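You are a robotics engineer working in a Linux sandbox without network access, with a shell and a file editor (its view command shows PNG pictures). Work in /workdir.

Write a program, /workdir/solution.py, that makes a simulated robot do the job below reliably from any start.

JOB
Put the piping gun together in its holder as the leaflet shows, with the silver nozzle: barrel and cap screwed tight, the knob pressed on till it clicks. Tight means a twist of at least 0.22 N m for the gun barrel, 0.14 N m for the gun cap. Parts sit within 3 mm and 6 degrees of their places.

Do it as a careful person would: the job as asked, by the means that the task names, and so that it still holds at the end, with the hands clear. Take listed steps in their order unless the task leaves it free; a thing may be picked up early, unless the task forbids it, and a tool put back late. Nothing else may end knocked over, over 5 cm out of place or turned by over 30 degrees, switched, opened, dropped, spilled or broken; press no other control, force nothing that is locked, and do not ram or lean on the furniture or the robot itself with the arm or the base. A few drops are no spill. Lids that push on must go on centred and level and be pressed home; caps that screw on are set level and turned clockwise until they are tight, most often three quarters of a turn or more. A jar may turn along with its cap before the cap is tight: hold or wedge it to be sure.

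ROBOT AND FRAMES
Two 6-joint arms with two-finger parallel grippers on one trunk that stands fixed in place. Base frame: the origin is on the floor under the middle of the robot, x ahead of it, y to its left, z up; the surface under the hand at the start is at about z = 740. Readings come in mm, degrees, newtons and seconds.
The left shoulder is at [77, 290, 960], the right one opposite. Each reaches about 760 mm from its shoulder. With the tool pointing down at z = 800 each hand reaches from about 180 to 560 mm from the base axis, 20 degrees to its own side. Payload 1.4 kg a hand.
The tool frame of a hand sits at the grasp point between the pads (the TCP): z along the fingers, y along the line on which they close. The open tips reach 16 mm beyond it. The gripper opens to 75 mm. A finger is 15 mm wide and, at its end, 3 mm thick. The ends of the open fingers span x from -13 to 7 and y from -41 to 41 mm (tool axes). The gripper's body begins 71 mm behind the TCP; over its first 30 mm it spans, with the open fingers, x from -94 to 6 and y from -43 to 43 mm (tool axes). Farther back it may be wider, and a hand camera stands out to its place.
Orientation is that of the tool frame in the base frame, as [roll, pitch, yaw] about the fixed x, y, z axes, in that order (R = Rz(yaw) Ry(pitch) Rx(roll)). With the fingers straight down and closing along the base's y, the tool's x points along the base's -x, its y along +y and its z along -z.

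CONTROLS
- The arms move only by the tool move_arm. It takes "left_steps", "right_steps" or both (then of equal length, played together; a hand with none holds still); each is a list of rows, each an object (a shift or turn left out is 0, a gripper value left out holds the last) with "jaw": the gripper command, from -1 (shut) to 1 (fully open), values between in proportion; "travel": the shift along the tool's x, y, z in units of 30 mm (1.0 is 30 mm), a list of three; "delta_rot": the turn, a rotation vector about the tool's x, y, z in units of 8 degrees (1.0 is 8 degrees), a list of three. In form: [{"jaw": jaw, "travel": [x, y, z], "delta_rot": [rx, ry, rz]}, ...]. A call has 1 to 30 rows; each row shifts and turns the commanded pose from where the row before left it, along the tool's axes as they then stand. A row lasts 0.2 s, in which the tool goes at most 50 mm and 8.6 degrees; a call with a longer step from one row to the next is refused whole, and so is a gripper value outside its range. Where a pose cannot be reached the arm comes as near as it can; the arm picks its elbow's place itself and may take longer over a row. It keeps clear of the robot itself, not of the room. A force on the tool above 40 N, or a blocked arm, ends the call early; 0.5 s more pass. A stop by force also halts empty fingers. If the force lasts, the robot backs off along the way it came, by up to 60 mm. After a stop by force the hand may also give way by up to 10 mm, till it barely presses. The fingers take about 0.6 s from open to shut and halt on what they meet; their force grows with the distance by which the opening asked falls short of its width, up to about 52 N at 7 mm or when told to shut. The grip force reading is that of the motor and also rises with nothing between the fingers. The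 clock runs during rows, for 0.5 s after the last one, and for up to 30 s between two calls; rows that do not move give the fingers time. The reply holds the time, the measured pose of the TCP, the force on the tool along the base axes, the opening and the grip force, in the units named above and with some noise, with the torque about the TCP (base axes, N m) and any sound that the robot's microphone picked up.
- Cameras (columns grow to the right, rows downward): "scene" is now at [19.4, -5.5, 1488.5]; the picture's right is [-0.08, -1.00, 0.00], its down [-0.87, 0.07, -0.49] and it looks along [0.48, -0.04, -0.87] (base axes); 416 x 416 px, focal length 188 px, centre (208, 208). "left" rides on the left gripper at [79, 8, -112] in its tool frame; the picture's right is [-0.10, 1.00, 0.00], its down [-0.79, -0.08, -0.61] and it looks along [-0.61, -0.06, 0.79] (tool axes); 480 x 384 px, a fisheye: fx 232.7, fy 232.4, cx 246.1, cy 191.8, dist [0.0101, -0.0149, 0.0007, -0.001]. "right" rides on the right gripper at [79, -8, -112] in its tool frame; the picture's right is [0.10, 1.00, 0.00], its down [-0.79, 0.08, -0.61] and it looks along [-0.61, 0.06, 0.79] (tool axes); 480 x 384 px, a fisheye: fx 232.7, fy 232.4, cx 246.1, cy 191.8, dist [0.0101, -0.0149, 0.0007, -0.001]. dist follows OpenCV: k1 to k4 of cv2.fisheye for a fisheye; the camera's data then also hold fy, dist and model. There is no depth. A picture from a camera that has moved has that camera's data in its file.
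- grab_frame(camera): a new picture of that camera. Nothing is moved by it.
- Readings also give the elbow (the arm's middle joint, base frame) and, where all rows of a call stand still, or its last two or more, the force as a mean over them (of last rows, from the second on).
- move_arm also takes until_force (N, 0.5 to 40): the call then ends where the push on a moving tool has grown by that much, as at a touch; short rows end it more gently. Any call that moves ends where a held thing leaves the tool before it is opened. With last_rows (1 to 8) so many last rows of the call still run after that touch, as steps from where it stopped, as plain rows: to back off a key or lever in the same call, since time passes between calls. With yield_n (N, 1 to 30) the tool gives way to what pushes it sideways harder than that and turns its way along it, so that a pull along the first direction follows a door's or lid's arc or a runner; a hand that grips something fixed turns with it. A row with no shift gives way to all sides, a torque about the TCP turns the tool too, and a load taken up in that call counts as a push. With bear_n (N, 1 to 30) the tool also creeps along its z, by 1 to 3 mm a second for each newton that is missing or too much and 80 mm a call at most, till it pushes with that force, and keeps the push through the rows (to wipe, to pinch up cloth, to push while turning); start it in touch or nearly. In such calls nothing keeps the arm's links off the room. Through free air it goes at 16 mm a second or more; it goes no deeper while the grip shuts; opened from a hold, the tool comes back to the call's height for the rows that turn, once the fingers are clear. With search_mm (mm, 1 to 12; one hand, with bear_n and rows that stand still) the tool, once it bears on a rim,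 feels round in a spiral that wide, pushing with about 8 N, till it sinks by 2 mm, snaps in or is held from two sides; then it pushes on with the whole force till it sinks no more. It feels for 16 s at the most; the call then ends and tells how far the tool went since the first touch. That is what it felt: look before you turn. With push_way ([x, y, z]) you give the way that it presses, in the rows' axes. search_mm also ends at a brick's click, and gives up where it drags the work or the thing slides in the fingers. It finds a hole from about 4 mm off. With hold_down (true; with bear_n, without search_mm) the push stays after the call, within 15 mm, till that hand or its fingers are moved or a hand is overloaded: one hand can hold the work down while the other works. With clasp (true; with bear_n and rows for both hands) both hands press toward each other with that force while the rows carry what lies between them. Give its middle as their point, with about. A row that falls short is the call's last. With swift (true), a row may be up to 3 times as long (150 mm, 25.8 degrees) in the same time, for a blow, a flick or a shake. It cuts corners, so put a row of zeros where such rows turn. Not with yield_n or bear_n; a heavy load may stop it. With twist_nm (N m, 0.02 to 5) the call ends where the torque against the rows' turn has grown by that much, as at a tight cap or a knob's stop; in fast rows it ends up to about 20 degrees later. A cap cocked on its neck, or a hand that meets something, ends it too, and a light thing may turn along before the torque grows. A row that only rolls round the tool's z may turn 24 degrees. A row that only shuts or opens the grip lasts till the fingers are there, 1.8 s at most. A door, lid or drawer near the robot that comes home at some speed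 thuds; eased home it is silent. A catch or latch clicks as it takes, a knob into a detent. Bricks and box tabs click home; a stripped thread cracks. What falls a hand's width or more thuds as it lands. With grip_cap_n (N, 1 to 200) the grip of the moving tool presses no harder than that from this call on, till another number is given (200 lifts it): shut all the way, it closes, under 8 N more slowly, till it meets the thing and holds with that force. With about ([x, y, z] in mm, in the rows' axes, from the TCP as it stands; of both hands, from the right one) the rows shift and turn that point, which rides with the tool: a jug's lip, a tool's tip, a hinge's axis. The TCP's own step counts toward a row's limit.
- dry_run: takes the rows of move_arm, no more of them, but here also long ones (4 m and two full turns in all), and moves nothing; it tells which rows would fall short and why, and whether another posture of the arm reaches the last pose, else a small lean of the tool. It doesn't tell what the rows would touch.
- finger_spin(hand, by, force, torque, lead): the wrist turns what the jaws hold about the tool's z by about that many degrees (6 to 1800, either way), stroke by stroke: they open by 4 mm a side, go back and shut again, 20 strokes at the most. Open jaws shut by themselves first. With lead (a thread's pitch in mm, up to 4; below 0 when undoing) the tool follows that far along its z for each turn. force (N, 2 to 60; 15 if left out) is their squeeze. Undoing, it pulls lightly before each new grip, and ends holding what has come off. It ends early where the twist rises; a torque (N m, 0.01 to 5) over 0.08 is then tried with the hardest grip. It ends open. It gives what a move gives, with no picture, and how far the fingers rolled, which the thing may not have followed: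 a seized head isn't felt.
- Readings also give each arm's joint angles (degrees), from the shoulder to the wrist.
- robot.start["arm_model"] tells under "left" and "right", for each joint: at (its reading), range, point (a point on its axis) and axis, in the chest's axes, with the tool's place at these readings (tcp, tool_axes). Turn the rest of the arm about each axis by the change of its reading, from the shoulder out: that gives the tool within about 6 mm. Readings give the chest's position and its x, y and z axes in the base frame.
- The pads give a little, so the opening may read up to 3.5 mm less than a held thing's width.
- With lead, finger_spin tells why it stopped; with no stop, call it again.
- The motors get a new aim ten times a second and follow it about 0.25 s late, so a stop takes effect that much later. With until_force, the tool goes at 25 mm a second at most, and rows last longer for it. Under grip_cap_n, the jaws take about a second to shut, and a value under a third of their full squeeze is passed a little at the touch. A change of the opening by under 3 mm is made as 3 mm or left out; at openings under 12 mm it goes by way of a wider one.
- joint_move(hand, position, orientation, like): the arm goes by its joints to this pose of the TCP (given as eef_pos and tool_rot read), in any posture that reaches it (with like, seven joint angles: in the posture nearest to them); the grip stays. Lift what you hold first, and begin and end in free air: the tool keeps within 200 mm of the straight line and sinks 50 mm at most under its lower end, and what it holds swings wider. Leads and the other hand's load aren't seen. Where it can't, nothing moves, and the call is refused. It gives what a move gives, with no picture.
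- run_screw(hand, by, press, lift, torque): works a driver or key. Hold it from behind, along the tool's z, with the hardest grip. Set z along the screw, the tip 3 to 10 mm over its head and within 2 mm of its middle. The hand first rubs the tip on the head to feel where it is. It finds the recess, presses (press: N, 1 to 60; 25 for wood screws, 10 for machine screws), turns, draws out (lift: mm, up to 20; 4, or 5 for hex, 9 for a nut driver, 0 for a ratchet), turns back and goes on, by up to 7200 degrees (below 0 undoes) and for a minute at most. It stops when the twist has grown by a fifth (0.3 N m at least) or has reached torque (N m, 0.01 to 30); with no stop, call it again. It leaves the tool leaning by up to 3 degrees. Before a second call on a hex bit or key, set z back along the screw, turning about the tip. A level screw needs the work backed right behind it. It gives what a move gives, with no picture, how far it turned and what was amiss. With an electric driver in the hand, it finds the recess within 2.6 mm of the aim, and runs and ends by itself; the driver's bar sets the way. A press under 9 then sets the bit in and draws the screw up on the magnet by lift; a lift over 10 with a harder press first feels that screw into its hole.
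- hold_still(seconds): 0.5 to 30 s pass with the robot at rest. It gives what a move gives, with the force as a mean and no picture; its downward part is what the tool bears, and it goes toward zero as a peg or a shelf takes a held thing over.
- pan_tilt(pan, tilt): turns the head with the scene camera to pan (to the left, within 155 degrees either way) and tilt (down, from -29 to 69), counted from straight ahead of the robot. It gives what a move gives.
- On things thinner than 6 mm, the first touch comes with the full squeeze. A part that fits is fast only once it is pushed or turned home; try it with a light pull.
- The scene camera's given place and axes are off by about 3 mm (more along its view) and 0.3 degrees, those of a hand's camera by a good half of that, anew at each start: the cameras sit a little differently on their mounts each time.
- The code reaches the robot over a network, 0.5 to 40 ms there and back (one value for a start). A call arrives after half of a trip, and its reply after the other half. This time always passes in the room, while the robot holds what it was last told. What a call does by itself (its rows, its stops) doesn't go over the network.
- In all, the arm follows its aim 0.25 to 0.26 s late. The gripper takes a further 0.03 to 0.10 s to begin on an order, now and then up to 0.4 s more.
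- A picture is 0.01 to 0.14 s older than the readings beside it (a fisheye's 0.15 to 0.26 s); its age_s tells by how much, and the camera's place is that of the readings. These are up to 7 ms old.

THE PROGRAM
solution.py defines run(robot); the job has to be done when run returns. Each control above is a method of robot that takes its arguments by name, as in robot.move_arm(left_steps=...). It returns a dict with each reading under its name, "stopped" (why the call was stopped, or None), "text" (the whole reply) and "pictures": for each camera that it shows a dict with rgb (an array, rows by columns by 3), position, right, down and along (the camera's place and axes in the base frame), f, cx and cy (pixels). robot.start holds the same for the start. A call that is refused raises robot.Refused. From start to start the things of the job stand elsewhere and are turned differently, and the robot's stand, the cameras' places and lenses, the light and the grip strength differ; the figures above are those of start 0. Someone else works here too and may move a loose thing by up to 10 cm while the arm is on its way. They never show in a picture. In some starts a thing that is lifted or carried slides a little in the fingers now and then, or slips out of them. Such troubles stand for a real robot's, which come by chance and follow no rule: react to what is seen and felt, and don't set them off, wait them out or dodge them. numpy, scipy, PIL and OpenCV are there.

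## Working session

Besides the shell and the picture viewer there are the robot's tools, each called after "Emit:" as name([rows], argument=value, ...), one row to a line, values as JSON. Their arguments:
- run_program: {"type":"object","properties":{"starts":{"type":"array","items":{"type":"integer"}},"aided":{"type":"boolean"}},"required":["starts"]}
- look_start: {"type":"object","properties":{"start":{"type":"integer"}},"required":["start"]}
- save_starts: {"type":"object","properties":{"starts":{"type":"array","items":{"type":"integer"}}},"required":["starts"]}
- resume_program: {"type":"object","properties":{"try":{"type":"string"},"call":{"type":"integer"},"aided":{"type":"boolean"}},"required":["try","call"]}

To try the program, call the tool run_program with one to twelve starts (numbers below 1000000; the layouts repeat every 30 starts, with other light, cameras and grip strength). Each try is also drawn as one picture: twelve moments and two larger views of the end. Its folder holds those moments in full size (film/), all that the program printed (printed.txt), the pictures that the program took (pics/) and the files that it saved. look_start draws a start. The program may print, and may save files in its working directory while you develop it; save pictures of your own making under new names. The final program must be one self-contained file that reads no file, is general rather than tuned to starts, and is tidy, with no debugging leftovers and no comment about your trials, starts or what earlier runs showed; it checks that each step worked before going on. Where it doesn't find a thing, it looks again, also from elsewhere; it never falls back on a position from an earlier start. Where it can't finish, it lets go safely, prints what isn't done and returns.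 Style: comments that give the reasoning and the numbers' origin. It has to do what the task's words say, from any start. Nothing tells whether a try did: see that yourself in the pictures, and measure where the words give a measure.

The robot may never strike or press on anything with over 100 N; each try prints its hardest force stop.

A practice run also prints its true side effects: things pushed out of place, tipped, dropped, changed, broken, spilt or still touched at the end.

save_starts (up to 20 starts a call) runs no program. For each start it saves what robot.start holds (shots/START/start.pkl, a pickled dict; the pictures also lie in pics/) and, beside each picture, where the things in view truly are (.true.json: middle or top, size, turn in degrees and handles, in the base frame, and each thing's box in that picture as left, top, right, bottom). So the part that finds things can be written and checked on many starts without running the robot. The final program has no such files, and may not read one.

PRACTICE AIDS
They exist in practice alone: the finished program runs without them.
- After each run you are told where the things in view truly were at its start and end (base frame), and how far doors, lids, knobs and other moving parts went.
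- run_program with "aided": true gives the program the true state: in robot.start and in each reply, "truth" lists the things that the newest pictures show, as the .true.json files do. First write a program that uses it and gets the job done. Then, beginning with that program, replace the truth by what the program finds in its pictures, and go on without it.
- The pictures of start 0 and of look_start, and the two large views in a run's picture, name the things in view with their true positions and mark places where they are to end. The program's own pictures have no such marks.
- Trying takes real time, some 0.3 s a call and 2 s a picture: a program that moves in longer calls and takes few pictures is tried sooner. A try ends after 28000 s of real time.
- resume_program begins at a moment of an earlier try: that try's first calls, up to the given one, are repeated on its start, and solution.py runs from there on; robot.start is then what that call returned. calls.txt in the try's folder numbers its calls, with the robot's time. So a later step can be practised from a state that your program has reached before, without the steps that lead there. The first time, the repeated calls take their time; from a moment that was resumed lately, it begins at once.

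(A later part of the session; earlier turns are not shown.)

```bash
cd /workdir; cat src/30_shapes.py src/40_camera.py
```

```text
# ---------------------------------------------------------------- shapes of the things

class Shape:
    """What a camera sees of a thing (its edges), what it hides, and the room that it takes.

    lines: (from, to[, facing]); rings: (radius, z[, 1 or -1 if only its near or far half shows]);
    stripes: dark rings painted on the side; flanks: (r0, z0, r1, z1), outlines of a cone;
    inside: tells which points lie in the material; blocks: (centre, half size, is round).
    """

    def __init__(self, inside, blocks, lines=(), rings=(), stripes=(), flanks=(), pitch=1.5):
        self.inside, self.blocks, self.flanks, self.pitch = inside, blocks, flanks, pitch
        rows = []
        for a, b, *facing in lines:
            a, b = np.array(a, float), np.array(b, float)
            for t in self.stations(norm(b - a)):
                rows.append([*(a + t * (b - a)), *unit(b - a), *(facing or [(0, 0, 0)])[0], 0])
        for dark, group in enumerate((rings, stripes)):
            for r, z, *half in group:
                for a in np.linspace(0, 2 * np.pi, int(2 * np.pi * r / pitch), endpoint=False):
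                    out = np.array([np.cos(a), np.sin(a), 0])
                    rows.append([*(r * out + z * Z), *np.cross(Z, out), *out * sum(half), dark])
        self.rows = np.array(rows)

    def stations(self, length):
        return np.linspace(0, 1, max(2, int(length / self.pitch)) + 2)[1:-1]

    def edges(self, eye):
        """Points, directions and stripe marks of the edges that face the eye."""
        rows = [self.rows[((eye - self.rows[:, :3]) * self.rows[:, 6:9]).sum(1) >= 0]]
        for r0, z0, r1, z1 in self.flanks:
            c = (r0 + (r1 - r0) * (eye[2] - z0) / (z1 - z0)) / (np.hypot(*eye[:2]) + 1e-9)
            for sign in (-1, 1) if abs(c) < 1 else ():
                a = np.arctan2(eye[1], eye[0]) + sign * np.arccos(c)
                out = np.array([np.cos(a), np.sin(a), 0])
                low, high = r0 * out + z0 * Z, r1 * out + z1 * Z
                rows.append([[*(low + t * (high - low)), *unit(high - low), 0, 0, 0, 0]
                             for t in self.stations(z1 - z0)])
        rows = np.vstack(rows)
        return rows[:, :3], rows[:, 3:6], rows[:, 9] > 0


def turned(profile, blocks, trim=None, **edges):
    """A round part from its (r, z) section; blocks are (radius, z from, z to)."""
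    # The section is drawn at 4 cells a mm and shrunk by 0.5 mm, so an edge does not hide itself.
    grid = np.zeros((600, 140), np.uint8)
    cv2.fillPoly(grid, [np.round((np.array(profile) + [0, 2]) * 64).astype(np.int32)], 1, shift=4)
    grid = cv2.erode(grid, np.ones((5, 5), np.uint8), borderType=cv2.BORDER_REPLICATE) > 0

    def inside(P):
        i = np.clip((P[..., 2] * 4 + 8.5).astype(int), 0, 599)
        j = np.minimum((np.hypot(P[..., 0], P[..., 1]) * 4 + .5).astype(int), 139)
        return grid[i, j] & trim(P) if trim else grid[i, j]

    return Shape(inside, [((0, 0, (a + b) / 2), (r, r, (b - a) / 2), True) for r, a, b in blocks],
                 **edges)


def rectangle(x, y):
    return np.array([(x, y), (-x, y), (-x, -y), (x, -y)])


def hexagon(across):
    a = np.radians(np.arange(0, 360, 60))
    return across / np.sqrt(3) * np.c_[np.cos(a), np.sin(a)]


def across_flats(P):
    x, y = np.abs(P[..., 0]), np.abs(P[..., 1])
    return np.maximum(2 * y, np.sqrt(3) * x + y)


def loop(corners, z):
    return [((*a, z), (*b, z)) for a, b in zip(corners, np.roll(corners, 1, 0))]


def posts(corners, z0, z1):
    return [((*a, z0), (*a, z1)) for a in corners]


def holder_shape():
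    """A foot plate with two ears, two walls, and a top plate with a six-sided pocket and a hole."""
    def inside(P):
        x, y, z = np.abs(P[..., 0]), np.abs(P[..., 1]), P[..., 2]
        top = ((np.maximum(x, y) < 35.5) & (z > 43.4) & (z < 57.2) & (np.hypot(x, y) > 16.2)
               & ((z < 48.3) | (across_flats(P) > 51 + 2 * np.maximum(0, z - 55.1))))
        walls = (x < 33.2) & (y > 27.8) & (y < 34.2) & (z < 44)
        return top | walls | (z < 3.2) & ((x < 39.2) & (y < 44.2) | (x < 11.7) & (y < 66.5))

    lines = (loop(rectangle(36, 36), 57.7) + posts(rectangle(36, 36), 42.9, 57.7)
             + loop(hexagon(53.9), 57.7) + loop(hexagon(50), 55.6)
             + posts(rectangle(33.7, 34.7), 3.7, 42.9) + posts(rectangle(33.7, 27.3), 3.7, 42.9))
    for s in (-1, 1):
        lines.append(((36 * s, -36, 42.9), (36 * s, 36, 42.9)))
        # Of a thin plate's two edges only the one that borders on the table is sharp.
        for a, b, out, thick in (((39.8 * s, -44.8), (39.8 * s, 44.8), s * X, 3.7),
                                 ((12.2, 44.8 * s), (39.8, 44.8 * s), s * Y, 3.7),
                                 ((-12.2, 44.8 * s), (-39.8, 44.8 * s), s * Y, 3.7),
                                 ((-12.2, 67 * s), (12.2, 67 * s), s * Y, 3),
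                                 ((12.2, 44.8 * s), (12.2, 67 * s), X, 3),
                                 ((-12.2, 44.8 * s), (-12.2, 67 * s), -X, 3)):
            lines += [((*a, 0), (*b, 0), out), ((*a, thick), (*b, thick), -out)]
    return Shape(inside, [((0, 0, 29), (36, 36, 28.7), False), ((0, 0, 2), (40, 45, 2), False),
                          ((0, 0, 3), (12, 67, 4), False)],
                 lines, rings=[(15.7, 48.7), (15.7, 42.9)], pitch=2)


# Sizes in mm, from edge fits to the hand cameras' pictures. A part's z runs up its axis from its
# lower end, as it sits in the finished gun.
SHAPES = {
    "holder": holder_shape(),
    "collar": turned(
        [(15, 0), (30, 0), (30, 22), (20.6, 22), (20.6, 4), (15, 4)], [(27, 0, 22)],
        trim=lambda P: across_flats(P) < 48,
        lines=loop(hexagon(49.2), 0) + loop(hexagon(49.2), 22) + posts(hexagon(49.2), 0, 22),
        rings=[(20.9, 22, 1), (20.5, 21.4, -1), (15, 4, 1), (15, 0, -1)]),
    "nozzle": turned(
        [(4.6, 0), (6.1, 0), (14.2, 31.1), (19.5, 31.1), (19.5, 32.8), (12.3, 32.8)],
        [(8, 0, 10), (11, 10, 20), (14, 20, 31), (19.5, 31, 33)],
        rings=[(19.5, 32.8), (19.5, 31.1, 1), (12.3, 32.8), (6.1, 0)], flanks=[(6.1, 0, 14.2, 31.1)]),
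    "barrel": turned(
        [(0, 0), (20.2, 0), (20.2, 89.5), (0, 89.5)], [(20, 0, 90)],
        rings=[(19.4, 0, -1), (19.4, 89.5, -1), (20.2, 1.7, 1), (20.2, 19.8), (20.2, 77.6),
               (20.2, 87.2, 1), (13, 0), (19, 89.5)],
        stripes=[(20.25, z) for z in (30, 40, 50, 60, 70)], flanks=[(20.2, 1.7, 20.2, 87.2)]),
    "plunger": turned(
        [(0, 0), (14.5, 0), (16.8, 2.3), (16.8, 13.8), (6, 13.8), (6, 134), (0, 134)],
        [(17, 0, 14), (6, 14, 135)],
        rings=[(14.5, 0), (16.8, 13.8), (4.8, 133.7, -1)], stripes=[(17.1, 7.2)],
        flanks=[(16.7, 2.3, 16.7, 13.8), (6, 13.8, 6, 133)]),
    "cap": turned(
        [(21, 0), (25.9, 0), (25.9, 16), (23.9, 17.3), (6.5, 17.3), (6.5, 15), (21, 15)],
        [(26, 0, 18)],
        rings=[(25.9, 0), (23.9, 17.3, -1), (6.5, 17.3)], flanks=[(25.9, 0, 25.9, 16)]),
    "sleeve": turned(
        [(6.6, 0), (11.4, 0), (11.4, 21.9), (7, 21.9), (6.6, 21)], [(11.5, 0, 22)],
        rings=[(11.3, 0), (11.4, 21.9), (7, 21.9, 1), (6.6, 21, -1)],
        flanks=[(11.3, 0, 11.4, 21.9)], pitch=1),
    "knob": turned(
        [(0, 0), (12.3, 0), (12.3, 9.2), (16.9, 9.2), (16.9, 19.1), (14, 22.2), (0, 22.2)],
        [(12.5, 0, 9), (17, 9, 23)],
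        rings=[(12.3, 0), (16.9, 9.2), (16.9, 19.1), (14, 22.2)],
        flanks=[(16.9, 9.2, 16.9, 19.1), (12.3, 0, 12.3, 9.2)], pitch=1),
}


# ---------------------------------------------------------------- pictures

# Corners of one finger in the tool's frame, y counted outward from its pad.
FINGER = np.array([(7, 0, 16), (7, 3, 16), (-2, 0, 16), (-2, 3, 16), (7, 7, -15), (7, 24, -54),
                   (7, 24, -70), (7, 0, -70), (-62, 0, -64), (-62, 24, -64), (-19, 0, -3)], float)
SIGHT_STEPS = np.cumsum(np.linspace(1, 3.5, 60))     # mm along a line of sight, to test what hides


def camera_pose(data):
    axes = np.c_[data["right"], data["down"], data["along"]]
    return frame(Rotation.from_matrix(axes).as_matrix(), data["position"])


@dataclass
class Fit:
    pose: np.ndarray
    information: np.ndarray      # of a small motion in the thing's own frame
    score: float                 # share of the expected edges that were found, 0 to 1


class Picture:
    def __init__(self, data):
        self.rgb = data["rgb"].astype(np.float32)
        self.pose = camera_pose(data)
        self.dist = data.get("dist")
        self.focal = np.array([data["f"], data.get("fy", data["f"])])
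        self.centre = np.array([data["cx"], data["cy"]]) - .5    # counted from pixel centres
        self.usable = np.zeros(self.rgb.shape[:2], np.uint8)
        self.usable[3:-3, 3:-3] = 1
        if self.dist is not None:                                # a fisheye's corners are black
            v, u = np.indices(self.usable.shape)
            self.usable[np.hypot(u - self.centre[0], v - self.centre[1]) > 238] = 0

    def bent(self, angle):
        # Beyond the lens's field (1.4 rad) the polynomial would fold back into the picture.
        return np.polyval([*self.dist[::-1], 1], np.minimum(angle, 1.4) ** 2)

    def pixels(self, points):
        P = carry(inverse(self.pose), points)
        if self.dist is None:
            return P[..., :2] / np.maximum(P[..., 2:], 1e-6) * self.focal + self.centre
        r = np.hypot(P[..., 0], P[..., 1]) + 1e-9
        angle = np.arctan2(r, P[..., 2])
        return P[..., :2] * (angle * self.bent(angle) / r)[..., None] * self.focal + self.centre

    def rays(self, uv):
        m = (np.asarray(uv, float) - self.centre) / self.focal
        if self.dist is None:
            ahead = np.ones_like(m[..., :1])
        else:
            angle = d = norm(m)[..., None] + 1e-9
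            for _ in range(5):
                angle = d / self.bent(angle)
            m, ahead = m / d * np.sin(angle), np.cos(angle)
        return unit(np.concatenate([m, ahead], -1)) @ self.pose[:3, :3].T

    def on_level(self, uv, z):
        """The points at the height z that these pixels show."""
        d, eye = self.rays(uv), self.pose[:3, 3]
        return eye + d * ((z - eye[2]) / np.minimum(d[..., 2], -1e-3))[..., None]

    def colours(self, uv):
        return cv2.remap(self.rgb, uv.astype(np.float32), None, cv2.INTER_CUBIC,
                         borderMode=cv2.BORDER_REPLICATE)

    @staticmethod
    def lookup(image, uv):
        i = np.clip(np.round(uv).astype(int), 0, np.array(image.shape[1::-1]) - 1)
        return image[i[..., 1], i[..., 0]]

    def hide_fingers(self, tool, width):
        hand = np.zeros_like(self.usable)
        hand[262:] = 1                                           # the gripper's body
        for side in (-1, 1):
            P = (FINGER + Y * width / 2) * [1, side, 1]
            P = np.vstack([(P[:, None] * t + P * (1 - t)).reshape(-1, 3) for t in (.25, .5)])
            outline = cv2.convexHull(np.round(self.pixels(carry(tool, P))).astype(np.int32))
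            cv2.fillConvexPoly(hand, outline, 1)
        self.usable[cv2.dilate(hand, np.ones((7, 7), np.uint8)) > 0] = 0

    def in_sight(self, name, pose, others):
        """The edges of a thing that neither it, the fingers nor the others (name: pose) hide."""
        shape, eye = SHAPES[name], carry(inverse(pose), self.pose[:3, 3])
        P, D, stripe = shape.edges(eye)
        keep = np.flatnonzero(self.lookup(self.usable, self.pixels(carry(pose, P))))
        sight = P[keep, None] + unit(eye - P[keep])[:, None] * SIGHT_STEPS[:, None]
        hidden = shape.inside(sight).any(1)
        for other, place in others.items():
            if other != name and norm(place[:3, 3] - pose[:3, 3]) < 260:
                hidden |= SHAPES[other].inside(carry(inverse(place) @ pose, sight)).any(1)
        keep = keep[~hidden]
        # Seen end on, the edges of a side crowd into a few pixels; there they count only once.
        cells = np.round(self.pixels(carry(pose, P[keep])) / 2) @ (1, 1e4)
        keep = keep[np.unique(cells, return_index=True)[1]]
        return P[keep], D[keep], stripe[keep]

    def traced(self, pose, P, D):
        """Pixels, directions and normals of edges in the picture."""
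        uv = self.pixels(carry(pose, P))
        along = unit(self.pixels(carry(pose, P + .2 * D)) - uv)
        return uv, along, along[..., ::-1] * [1, -1]

    @cached_property
    def grain(self):
        """Each pixel's edge direction as a tensor, faded out under 3 grey levels a pixel (noise)."""
        smooth = cv2.GaussianBlur(self.rgb, (0, 0), 1.2)
        gx, gy = cv2.Sobel(smooth, -1, 1, 0) / 8, cv2.Sobel(smooth, -1, 0, 1) / 8
        G = np.dstack([(gx * gx).mean(-1), (gx * gy).mean(-1), (gy * gy).mean(-1)])
        return G * (self.usable / (G[..., 0] + G[..., 2] + 9))[..., None]

    def best_of(self, name, poses, others):
        """(Merit, pose) of the one among like poses whose edges lie best along the picture's."""
        middle = poses[len(poses) // 2]
        P, D, stripe = self.in_sight(name, middle, others)
        P, D = P[~stripe], D[~stripe]
        if len(P) < 12:
            return -1, middle
        P, D = P[::len(P) // 120 + 1], D[::len(P) // 120 + 1]
        nx, ny = self.traced(middle, P, D)[2].T
        # Less 0.35 of the edge strength, so that clutter of all directions scores next to nothing.
        merit = (self.lookup(self.grain, self.pixels(carry(poses, P)))
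                 * np.c_[nx * nx - .35, 2 * nx * ny, ny * ny - .35]).sum(-1).mean(-1)
        return merit.max(), poses[merit.argmax()]

    def nearest_edges(self, uv, along, normal, stripe, reach):
        """Offset along its normal, and weight, of the edge (or dark line) next to each point."""
        s = np.arange(-reach - 2, reach + 2.01, .5)
        across = uv[:, None] + normal[:, None] * s[:, None]
        c = sum(self.colours(across + k * along[:, None]) for k in (-1, 0, 1)) / 3
        step = np.sqrt(np.square(c[:, 4:-2] - c[:, 2:-4]).mean(-1))
        valley = np.minimum(c[:, 6:], c[:, :-6]).mean(-1) - c[:, 3:-3].mean(-1)
        strength, s = np.where(stripe[:, None], valley, step), s[4:-4]
        a, b, c = strength[:, :-2], strength[:, 1:-1], strength[:, 2:]
        merit = ((b >= a) & (b > c)) * np.sqrt(np.maximum(b, 0)) * np.exp(-(s / reach) ** 2)
        at = np.arange(len(uv)), merit.argmax(1)
        a, b, c = a[at], b[at], c[at]
        weight = np.clip((b - 3) / 10, 0, 1) * (merit[at] > 0)
        peak = s[at[1]] + .25 * (a - c) / np.minimum(a - 2 * b + c, -1e-6)
        return np.where(weight > 0, peak, 0), weight

    def fit(self, name, guess, doubt, others, start=None, reaches=(6, 4, 3, 2, 2, 1.5)):
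        """Moves a thing's edges onto the picture's; doubt is the covariance of the guess."""
        pose, prior = guess if start is None else start, np.linalg.inv(doubt)
        nudges = np.array([motion(x) for x in np.eye(6) * .02])
        for reach in reaches:
            P, D, stripe = self.in_sight(name, pose, others)
            if len(P) < 12:
                return Fit(guess, np.zeros((6, 6)), 0.)
            uv, along, normal = self.traced(pose, P, D)
            offset, weight = self.nearest_edges(uv, along, normal, stripe, reach)
            J = ((self.pixels(carry(pose @ nudges, P)) - uv) * normal).sum(-1).T / .02
            pull, x = prior @ amounts(inverse(guess) @ pose), np.zeros(6)
            for scale in reach * np.array([1, .6, .4, .3]):      # stray edges count less and less
                w = weight / (1 + ((offset - J @ x) / scale) ** 2) ** 2
                information = J.T * w @ J
                x = np.linalg.solve(information + prior, J.T @ (w * offset) - pull)
            pose = pose @ motion(x)
        found = weight * (np.abs(offset - J @ x) < .8) * self.straight(uv + normal * offset[:, None], normal)
        return Fit(pose, information, float(found.sum() / max(len(P), 40)))    # a glimpse proves little

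    def straight(self, uv, normal):
        """1 where the edges round a pixel run as expected, 0 on speckle, which has edges every way."""
        xx, xy, yy = self.lookup(cv2.GaussianBlur(self.grain, (0, 0), 1.5), uv).T
        nx, ny = normal.T
        return ramp((xx * nx * nx + 2 * xy * nx * ny + yy * ny * ny) / (xx + yy + 1e-9), .6, .85)

    def ring(self, pose, radius, z):
        """Logarithms of the colours along a circle round a thing's axis."""
        points = carry(pose @ turn(2, np.arange(0, 360, 15)), (radius, 0, z))
        return np.log(np.abs(self.colours(self.pixels(points)[None])[0]) + 4)

    def hollow(self, pose, inner, outer, z):
        """How much darker a thing's face at z is at one radius than at another, from 0 to 1."""
        return ramp(np.mean(self.ring(pose, outer, z) - self.ring(pose, inner, z)), .05, .35)

    def steel_in(self, collar):
        """Whether the collar's floor is covered: steel mirrors only half of the pink round it."""
        floor, rim = (self.ring(collar, radius, z) @ (1, -1, 0) for radius, z in ((17, 4.5), (22.7, 22)))
        return np.percentile(floor, 20) < .88 * np.median(rim)

    def last_line(self, pose, others):
        """How plainly the barrel's line 20 mm from its top shows; there is none 20 from its foot."""
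        P, D, stripe = self.in_sight("barrel", pose, others)
        last = stripe & (P[:, 2] > 65)
        if last.sum() < 8:
            return 0.
        return self.nearest_edges(*self.traced(pose, P[last], D[last]), stripe[last], 1.5)[1].mean()
```

```bash
cd /workdir; cat src/50_arm.py src/60_survey.py
```

```text
# ---------------------------------------------------------------- one arm

STIFFNESS = np.radians([80, 80, 80, 10, 10, 10])     # N m a degree: torque over lag in a push
# What the motors do not see: give under the hand's weight (degrees a mm of lever), and gear play.
SAG = np.array([0, .11, 0, .44, .6, 0]) / 100
PLAY = np.array([.13, .03, .02, 0, .05, .06])
TRAIL, SOFT = 4., .4                 # a sinking tool trails by 4 mm; each mm more presses with 0.4 N
PINCH = np.array([1., 0., 9.])       # middle of the pads' bearing area, in the tool's frame


def ease(rows):
    """Shares of a move, row by row, that starts and ends gently and tops at 1 / rows a row."""
    count = int(rows * np.pi / 2) + 1
    return (1 - np.cos(np.pi * np.arange(1, count + 1) / count)) / 2


class Trouble(Exception):
    """A step did not work."""


class Calibration:
    """Where the hand truly is for given joint angles: a Kalman filter fed with views of the holder.

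    Its state: the joints' zero errors, their errors that change from posture to posture, the
    shoulder's misplacement and the hand camera's.
    """
    DRIFT = np.array([.05, .04, .04, .08, .08, .06])

    def __init__(self, side, mount):
        self.side, self.mount, self.shoulder = side, mount, shift(SHOULDER * [1, side, 1])
        self.state = np.zeros(24)
        self.state[[1, 16]] = .5, -.8          # the arm's root leans under its weight
        self.doubt = spread(.5, .5, .5, 3, 1, 4, *self.DRIFT, 12, 8, 4, .4, .5, .3,
                            1.5, 1.5, 1.5, .15, .15, .15)

    def allow_for(self, holder, doubt):
        """All is measured from the holder, so an error in its place is one more of the shoulder."""
        A = adjoint(inverse(self.shoulder) @ holder)
        self.doubt[12:18, 12:18] += A @ doubt @ A.T

    def age(self, travel):
        keep = np.ones(24)
        keep[6:12] = np.exp(-travel / 12)      # 12 degrees on, the posture counts as a new one
        self.state *= keep
        self.doubt *= np.outer(keep, keep)
        self.doubt[6:12, 6:12] += spread(*self.DRIFT) * (1 - keep[6] ** 2)

    def root(self):
        return self.shoulder @ motion(self.state[12:18]) @ inverse(self.shoulder)

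    def errors(self, q):
        weight = carry(forward(self.side, q), (-40, 0, -90))     # the hand's centre of mass
        levers = -np.degrees(jacobian(self.side, q, weight)[..., 2, :])
        return self.state[:6] + self.state[6:12] + SAG * levers

    def links(self, q):
        root = self.root()
        return [root @ F for F in links(self.side, q + self.errors(q))]

    def tool(self, q):
        return self.links(q)[-1]

    def angles(self, tool):
        q = joint_angles(self.side, inverse(self.root()) @ tool)
        return q - self.errors(q - self.state[:6])

    def lens(self):
        return self.mount @ motion(self.state[18:])

    def camera(self, q):
        """The camera's pose, and how it shifts and turns, in its own axes, with the state."""
        q = q + self.errors(q)
        T = forward(self.side, q) @ self.lens()
        J = np.kron(np.eye(2), T[:3, :3].T) @ jacobian(self.side, q, T[:3, 3])
        return self.root() @ T, np.hstack([J, J, adjoint(inverse(T) @ self.shoulder), np.eye(6)])

    def camera_doubt(self, q):
        J = self.camera(q)[1]
        return J @ self.doubt @ J.T + spread(.15, .15, .15, .03, .03, .03)

    def learn(self, q, camera, information):
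        noise = np.linalg.inv(information + 1e-4 * np.eye(6)) + spread(.15, .15, .15, .03, .03, .03)
        before = self.state.copy()
        for _ in range(3):
            T, J = self.camera(q)
            gain = self.doubt @ J.T @ np.linalg.inv(J @ self.doubt @ J.T + noise)
            self.state = before + gain @ (amounts(inverse(T) @ camera) + J @ (self.state - before))
        self.doubt -= gain @ J @ self.doubt


class Arm:
    def __init__(self, robot, name):
        self.robot, self.name, self.side = robot, name, SIDE[name]
        self.reply = robot.start
        self.motors = joint_angles(self.side, self.read_pose())
        self.q, self.aim = self.motors.copy(), self.motors.copy()
        self.aim_known = False
        self.model = Calibration(self.side, inverse(self.read_pose())
                                 @ camera_pose(robot.start["pictures"][name]))
        self.holds = None                      # the part in the fingers
        self.taken = self.held = None          # its pose in the tool's frame, at the grip and now
        self.mishaps = []                      # postures in which something went wrong

    def reading(self, what):
        return self.reply[f"{self.name}_{what}"]

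    def read_pose(self):
        R = Rotation.from_euler("xyz", self.reading("tool_rot"), degrees=True).as_matrix()
        return frame(R, self.reading("eef_pos"))

    def take_in(self, pose):
        """The pose is read finer than the joints are, so the angles are worked out from it."""
        self.motors = joint_angles(self.side, pose)
        q = np.clip(self.q, self.motors - PLAY, self.motors + PLAY)
        self.model.age(np.abs(q - self.q).max())
        self.q = q

    @property
    def tool(self):
        return self.model.tool(self.q)

    @property
    def width(self):
        return self.reading("width")

    def has(self, name):
        """Whether the shut fingers stand as wide as that part; the pads give by up to 3.5 mm."""
        return abs(self.width - PARTS[name].width) < 5

    @property
    def load(self):
        """The pose of the held part."""
        return self.tool @ self.held

    def play(self, aims, width=None, **options):
        """Sends joint aims as rows. Rows count from the last aim, so that is kept track of."""
        rows, path = [], [self.aim]
        for aim, w in zip(aims, np.broadcast_to(width, len(aims))):
            x = amounts(inverse(forward(self.side, path[-1])) @ forward(self.side, aim))
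            parts = int(max(norm(x[:3]) / 47, norm(x[3:]) / 8.3)) + 1      # a row's limits: 50, 8.6
            for q in np.linspace(path[-1], aim, parts + 1)[1:]:
                x = amounts(inverse(forward(self.side, path[-1])) @ forward(self.side, q))
                rows.append({"travel": list(x[:3] / 30), "delta_rot": list(x[3:] / 8)})
                if w is not None:
                    rows[-1]["jaw"] = float(np.clip(w / 37.5 - 1, -1, 1))
                path.append(q)
        for first in range(0, len(rows), 30):
            self.reply = self.robot.move_arm(**{f"{self.name}_steps": rows[first:first + 30]}, **options)
            self.take_in(self.read_pose())
            self.aim = path[min(first + 30, len(rows))]
            stop = self.reply["stopped"] or next((key for key in self.reply if "out of reach" in key), None)
            if stop:
                self.aim, self.aim_known = self.motors.copy(), False
                raise Trouble(stop)

    def anchor(self):
        """In free air: sets the aim outright, at the start and after a stop has shifted it."""
        if not self.aim_known:
            self.aim = self.motors.copy()
            self.reply = self.robot.joint_move(
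                hand=self.name, position=self.reading("eef_pos"),
                orientation=self.reading("tool_rot"), like=self.reading("joint angles"))
            self.take_in(self.read_pose())
            self.aim_known = True

    def glide(self, stops, speed=45, width=None):
        """Goes through joint postures, easing in and out of each; speed in mm (or 1/5.5 degree) a row."""
        aims = [self.aim]
        for stop in stops:
            T = forward(self.side, np.linspace(aims[-1], stop, 9))
            steps = np.array([amounts(step) for step in inverse(T[:-1]) @ T[1:]])
            size = 8 * max(norm(steps[:, :3]).max(), 5.5 * norm(steps[:, 3:]).max())
            aims += list(aims[-1] + np.outer(ease(size / speed), stop - aims[-1]))
        self.play(aims[1:] + aims[-1:], width)

    def follow(self, tools, lead=0, **options):
        """One row for each pose; lead is added to the joints' aims."""
        path = self.model.angles(tools)
        if joint_room(path).min() < -1:
            raise Trouble("the way is out of the arm's reach")
        self.play(path + lead, **options)

    def slide(self, tool, speed=20, **options):
        """Goes straight to a pose near by."""
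        here = self.tool
        x = amounts(inverse(here) @ tool)
        shares = ease(max(norm(x[:3]), 5.5 * norm(x[3:])) / speed)
        self.follow(np.array([here @ motion(x * s) for s in shares]),
                    np.outer(1 - shares, self.aim - self.q), **options)

    def push(self, way, rows=1):
        """Shifts the aim, and so keeps the lead that it has over the tool."""
        self.follow(shift(np.linspace(0, way, rows + 1)[1:]) @ self.model.tool(self.aim))

    def miss(self, tool, point):
        """By how much a point of the tool falls short of where that pose would have it."""
        return carry(tool, point) - carry(self.tool, point)

    def lead(self, point):
        return self.miss(self.model.tool(self.aim), point)

    def settle(self, tool, within, height, tries=8):
        """Friction leaves the pads 1 mm aside and 4 mm off in height; this adds the miss to the aim."""
        for _ in range(tries):
            miss = self.miss(tool, PINCH)
            if norm(miss[:2]) < within and abs(miss[2]) < height:
                return
            # Friction alone shows as 3 N upward, and takes a lead of 13 mm, at the most.
            if self.reading("contact_force")[2] > 4.5 or norm(self.lead(PINCH)) > 18:
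                if norm(miss) > 5:
                    raise Trouble("the hand meets something")
                return self.relax()
            self.push(miss * (.7, .7, .9))

    def give(self, force, point, torque=(0, 0, 0)):
        """The joint offsets with which the soft arm exerts a force (N) and a torque (N m)."""
        J = jacobian(self.side, self.q, carry(forward(self.side, self.q), point))
        return (np.degrees(J[:3].T @ force) / 1000 + J[3:].T @ torque) / STIFFNESS

    def sink(self, tool, point, creep, force):
        """Goes down toward a pose until the tool bears with that force.

        While more than creep is left, it takes small steps and steers the point. It tells the height
        that was left when the point was last within 4 mm of its line.
        """
        trim, left = self.lead(point) * (1, 1, 0), np.inf
        level = self.lead(point)[2] - self.miss(tool, point)[2]
        while True:
            miss = self.miss(tool, point)
            gap, push = -miss[2], SOFT * (-miss[2] - level - TRAIL)
            left = gap if norm(miss[:2]) < 4 else left
            deflected = gap < creep and norm(miss[:2]) > 5       # it is sliding down the outside
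            if push >= force or gap < -12 or deflected:
                return left
            if gap > creep or norm(miss[:2]) > 1.5:
                trim += miss * (.5, .5, 0)
            touches = push > .6
            step = 3.5 if touches else 1.5 if gap > creep else np.clip(gap - 3, 2.5, 14)
            level -= step
            # An aim far beyond a touch would also push sideways; that part of it goes in as a force.
            ahead = min(gap - level, TRAIL + (0 if touches else step))
            heights = gap - ahead + (0 if touches else np.linspace(step, 0, int(step / 5) + 2)[1:])
            self.follow(shift(trim + np.outer(heights, Z)) @ tool,
                        self.give(-Z * SOFT * (gap - level - ahead), point))

    def rub(self, radius):
        """Circles twice while it keeps pushing, so that a part on a rim finds its way in."""
        angles = np.linspace(0, 4 * np.pi, 17)
        ways = np.c_[np.cos(angles), np.sin(angles), 0 * angles] * radius
        self.follow(shift(np.vstack([ways, 0 * Z])) @ self.model.tool(self.aim))

    def relax(self):
        self.play(np.linspace(self.aim, self.q, 3 + int(norm(self.lead(PINCH)) / 20))[1:])

    def rise(self, height):
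        """Straight up, as far as the arm reaches."""
        tools = shift(np.outer(np.linspace(height, 0, 6), Z)) @ self.tool
        self.slide(tools[np.argmax(joint_room(self.model.angles(tools)) > 0)])

    def close(self, squeeze):
        self.play([self.aim] * 6, 0, grip_cap_n=squeeze)

    def open(self, width):
        self.relax()
        self.play([self.aim] * 3, width, grip_cap_n=200)

    def look(self):
        # The arm is 0.25 s late and the picture as old again, so it would show the arm still moving.
        self.reply = self.robot.hold_still(seconds=.5)
        if any("leant on" in key for key in self.reply):
            raise Trouble("the arm leans on something")
        picture = Picture(self.robot.grab_frame(camera=self.name)["pictures"][self.name])
        self.take_in(picture.pose @ inverse(self.model.mount))
        picture.pose = self.model.camera(self.q)[0]
        picture.hide_fingers(picture.pose @ inverse(self.model.mount), self.width)
        return picture


# ---------------------------------------------------------------- finding things by colour

TABLE = 740.
MAP_ORIGIN, MAP_CELL, MAP_SIZE = np.array([0., -800.]), 4., (250, 400)   # what the arms can sweep
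TINT = {"holder": "dark", "collar": "pink", "nozzle": "grey", "barrel": "white",
        "plunger": "white", "cap": "pink", "sleeve": "green", "knob": "pink"}
# A lying part, by its shape: the height of its origin over the table, and the slope of its axis.
RIMS = {"collar": [(24.5, 0)], "nozzle": [(5.6, 23.3)], "barrel": [(20, 0)], "plunger": [(17, -4.7)],
        "cap": [(25.9, 0)], "sleeve": [(11.3, 0)], "knob": [(16.9, 0), (11, 26.6)]}


def map_cells():
    return MAP_ORIGIN + MAP_CELL * np.moveaxis(np.indices(MAP_SIZE), 0, -1)


def on_map(cells, points):
    return Picture.lookup(cells, (points[..., 1::-1] - MAP_ORIGIN[::-1]) / MAP_CELL)


def length_of(name):
    return max(centre[2] + half[2] for centre, half, _ in SHAPES[name].blocks)


def middle_of(name, pose):
    return carry(pose, Z * length_of(name) / 2)


def end_for_end(name):
    return shift(0, 0, length_of(name)) @ turn(1, 180)


def top_toward(name, pose, eye):
    """1 where a part's top faces the eye, -1 where its foot does, 0 where its side does."""
    return unit(eye - middle_of(name, pose)) @ pose[:3, 2]


def is_lying(pose):
    return abs(pose[2, 2]) < .7


def as_laid_out(name, pose):
    """Parts are laid out on the bare table, standing as they go into the gun; only the barrel lies."""
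    tilt, height = (90, 20) if name == "barrel" else (0, 0)
    return abs(angle_between(pose[:3, 2], Z) - tilt) < 5 and pose[2, 3] - TABLE < height + 7


def hull_points(block):
    centre, (x, y, z), is_round = block
    corners = hexagon(2 * x * .93) if is_round else rectangle(x, y)
    return np.vstack([np.c_[corners, np.full(len(corners), s * z)] for s in (-1, 1)]) + centre


def resting_poses(name, step, nod=0):
    """The ways in which a thing can rest on the table, with its middle over the origin.

    With nod, the top of a lying part dips by so many degrees.
    """
    ways = [turn(2, a) for a in range(0, 180, step)] if name == "holder" else [np.eye(4)]
    if name not in ("holder", "plunger", "sleeve"):
        ways.append(end_for_end(name))
    for radius, slope in RIMS.get(name, ()):
        lying = shift(0, 0, radius + nod / 3) @ turn(1, 90 - slope + nod) @ turn(2, 30)
        ways += [turn(2, a) @ lying for a in range(0, 360, step)]
    return [shift(*-middle_of(name, T)[:2], TABLE) @ T for T in ways]


def propped_poses(name):
    """Ways in which a fallen part may lean against something, or lie on the nozzle block, 20 high."""
    ways = [turn(2, a) @ turn(1, tilt) for tilt in range(0, 181, 15)
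            for a in np.linspace(0, 360, 1 + int(24 * np.sin(np.radians(tilt))), endpoint=False)]
    return [shift(0, 0, TABLE + z - carry(T, skin(name))[:, 2].min()) @ T for T in ways for z in (0, 20)]


@cache
def skin(name):
    """Points all over a thing's surface; the nozzle's cone is left out, for it mirrors the table."""
    grid = np.moveaxis(np.mgrid[-42:43:1.5, -69:70:1.5, -.8:137:1.5], 0, -1)
    solid = SHAPES[name].inside(grid)
    points = grid[solid & ~ndimage.binary_erosion(solid)]
    return points[points[:, 2] > 24] if name == "nozzle" else points


class Colours:
    """A picture's colours as ratios to the table's, which takes out the light's and the lens's cast."""

    def __init__(self, picture, ground):
        """ground: cells of the map that are bare table for the most part."""
        self.picture = picture
        self.zoom = 2 if picture.dist is None else .35           # makes a pixel about 2 mm
        self.cell_pixels = self.pixels(np.dstack([map_cells(), np.full(MAP_SIZE, TABLE)]))
        usable, rgb = (cv2.resize(image, None, fx=self.zoom, fy=self.zoom,
                                  interpolation=cv2.INTER_LINEAR if self.zoom > 1 else cv2.INTER_AREA)
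                       for image in (picture.usable, picture.rgb))
        self.seen = usable > 0
        sample = self.cell_pixels[ground & Picture.lookup(self.seen, self.cell_pixels)]
        if not len(sample):
            raise Trouble("the table is not in sight")
        rgb = (rgb + 4) / np.median(Picture.lookup(rgb + 4, sample), 0)
        logs, wide = np.log(rgb), np.log(cv2.GaussianBlur(rgb, (0, 0), 3))
        light, red, blue = logs.mean(-1), logs[..., 0] - logs[..., 1], logs[..., 2] - logs[..., 1]
        # Against the blue-grey table, whose own ratios scatter by 0.02 and stay the same in shadow,
        # pink has red 0.5 and blue 0.1, green red -0.4, wood and gold blue -0.4 or less, and white,
        # steel and the holder red - blue 0.1 to 0.15. A black hole takes the hue of its rim.
        plain = ramp(red, .25, .15) * ramp(red, -.12, -.02) * ramp(blue, -.25, -.15)
        plain_rim = ramp(norm(wide - wide.mean(-1, keepdims=True)), .25, .15)
        grey = plain * ramp(red - blue, .03, .11)
        self.maps = {
            "table": ramp(np.hypot(red, blue), .085, .04) * ramp(light, -.7, -.45) * ramp(light, .35, .2),
            "pink": ramp(red, .12, .36) * ramp(blue, -.06, .02),
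            "green": ramp(red, -.05, -.22),
            "white": grey * ramp(light, -.55, -.25),
            "dark": np.maximum(plain * ramp(light, -.3, -.5), plain_rim * ramp(light, -1, -1.2)),
            "grey": plain_rim * np.maximum(grey, ramp(light, -.5, -.8))}

    def pixels(self, points):
        return (self.picture.pixels(points) + .5) * self.zoom - .5

    def on_level(self, uv, z):
        return self.picture.on_level((uv + .5) / self.zoom - .5, z)

    def outline(self, name, pose, margin):
        mask = np.zeros(self.seen.shape, np.uint8)
        for centre, half, is_round in SHAPES[name].blocks:
            uv = self.pixels(carry(pose, hull_points((centre, np.add(half, margin), is_round))))
            cv2.fillConvexPoly(mask, cv2.convexHull(np.round(uv).astype(np.int32)), 1)
        return mask > 0

    def table_top(self):
        """Of the map's cells: those within the table's edges, and those of them that are covered."""
        bare = (Picture.lookup(self.maps["table"], self.cell_pixels) > .5).astype(np.uint8)
        bare = cv2.morphologyEx(bare, cv2.MORPH_OPEN, np.ones((3, 3), np.uint8))
        _, labels, stats, _ = cv2.connectedComponentsWithStats(bare)
        if len(stats) < 2:
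            raise Trouble("the table is not in sight")
        cells = cv2.findNonZero((labels == 1 + stats[1:, cv2.CC_STAT_AREA].argmax()).astype(np.uint8))
        # What hides a corner of the table lies outside the hull, but within the rectangle.
        hull, box = (ndimage.binary_erosion(cv2.fillConvexPoly(np.zeros_like(bare), corners, 1), iterations=2)
                     for corners in (cv2.convexHull(cells), np.int32(cv2.boxPoints(cv2.minAreaRect(cells)))))
        return hull, box & (bare == 0)

    def keep_to(self, cells):
        """Leaves out all that lies off these cells of the map."""
        v, u = np.indices(self.seen.shape)
        self.seen &= on_map(cells, self.on_level(np.dstack([u, v]), TABLE))

    def table_around(self, name, pose):
        """The share of bare table in a band round a thing's outline."""
        band = self.outline(name, pose, 16) & ~self.outline(name, pose, 6) & self.seen
        return self.maps["table"][band].sum() / (band.sum() + 1)

    def tint(self, name):
        return (self.maps[TINT[name]] * self.seen).astype(np.float32)

    def match(self, name, pose, tint, reach=12):
        """Slides a thing's outline over its colour: the best overlap (Dice's, 0 to 1) and its pose."""
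        uv = self.pixels(carry(pose, skin(name)))
        corner = np.floor(uv.min(0)).astype(int) - 5
        size = np.ceil(uv.max(0)).astype(int) + 6 - corner
        if size.max() > 250:
            return 0., pose
        shape = np.zeros(size[::-1], np.float32)
        shape[tuple(np.round(uv - corner).astype(int).T[::-1])] = 1
        shape = cv2.morphologyEx(shape, cv2.MORPH_CLOSE, np.ones((2, 2)))
        around = cv2.dilate(shape, np.ones((9, 9)))
        shape = cv2.GaussianBlur(shape, (0, 0), 1)
        colour, seen = (cv2.warpAffine(image, np.c_[np.eye(2), reach - corner], tuple(size + 2 * reach))
                        for image in (tint, self.seen.astype(np.float32)))
        # What is out of sight counts as half a miss.
        both, theirs, ours = (cv2.matchTemplate(a, b, cv2.TM_CCORR) for a, b in (
            (colour, shape), (colour * colour, around), (.5 + .5 * seen, shape * shape)))
        overlap = 2 * both / (theirs + ours)
        moved = np.array(np.unravel_index(overlap.argmax(), overlap.shape))[::-1] - reach
        middle = carry(pose, skin(name).mean(0))
        return float(overlap.max()), shift(
            self.on_level(self.pixels(middle) + moved, middle[2]) - middle) @ pose

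    def patches(self, name, step):
        """For each patch of a thing's colour: (overlap, pose) of each way in which it might rest there."""
        tint = self.tint(name)
        centre, (radius, _, _), _ = max(SHAPES[name].blocks, key=lambda block: block[1][0])
        glow = cv2.GaussianBlur(tint, (0, 0), radius / 3)
        v, u = np.nonzero((glow == cv2.dilate(glow, np.ones((15, 15)))) & (glow > .2))
        ways = [(way, carry(way, centre)) for way in resting_poses(name, step)]
        for k in np.argsort(-glow[v, u])[:14]:
            yield [self.match(name, shift(self.on_level(np.array([u[k], v[k]]), bulk[2]) - bulk) @ way, tint)
                   for way, bulk in ways]

    def likeness(self, name, overlap, pose):
        if not as_laid_out(name, pose):
            return .7 * overlap
        if name in ("collar", "nozzle"):
            return overlap * (.5 + .5 * self.picture.hollow(pose, *((9, 23, 22) if name == "collar" else (3, 16, 33))))
        return overlap * (1 - .5 * (name == "cap") * self.picture.hollow(pose, 12, 21, 17))

    def candidates(self, name):
        """(Likeness, pose) of a thing at each patch of its colour, the best first."""
        found = [best((self.likeness(name, *way), way[1]) for way in ways)
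                 for ways in self.patches(name, 15 if name in ("holder", "barrel", "plunger") else 45)]
        return ranked(item for item in found if item[0] > .3)

    def assign(self, names, holder):
        """name: its candidates, less those that another thing explains better."""
        def nearness(pose):          # the gun's parts lie round the holder; the mill's begin 490 from it
            return np.interp(norm((pose - holder)[:2, 3]), (350, 480, 500), (1, .75, 0))

        left = {name: ranked((score * nearness(pose), pose) for score, pose in self.candidates(name)
                             if nearness(pose)) for name in names}
        done = {}
        while any(left.values()):
            name = max(left, key=lambda n: left[n][0][0] if left[n] else 0)
            done[name] = left.pop(name)
            taken = self.outline(name, done[name][0][1], 2)
            left = {n: [c for c in found if Picture.lookup(
                taken, self.pixels(carry(c[1], skin(n)))).mean() < .5] for n, found in left.items()}
        return done
```

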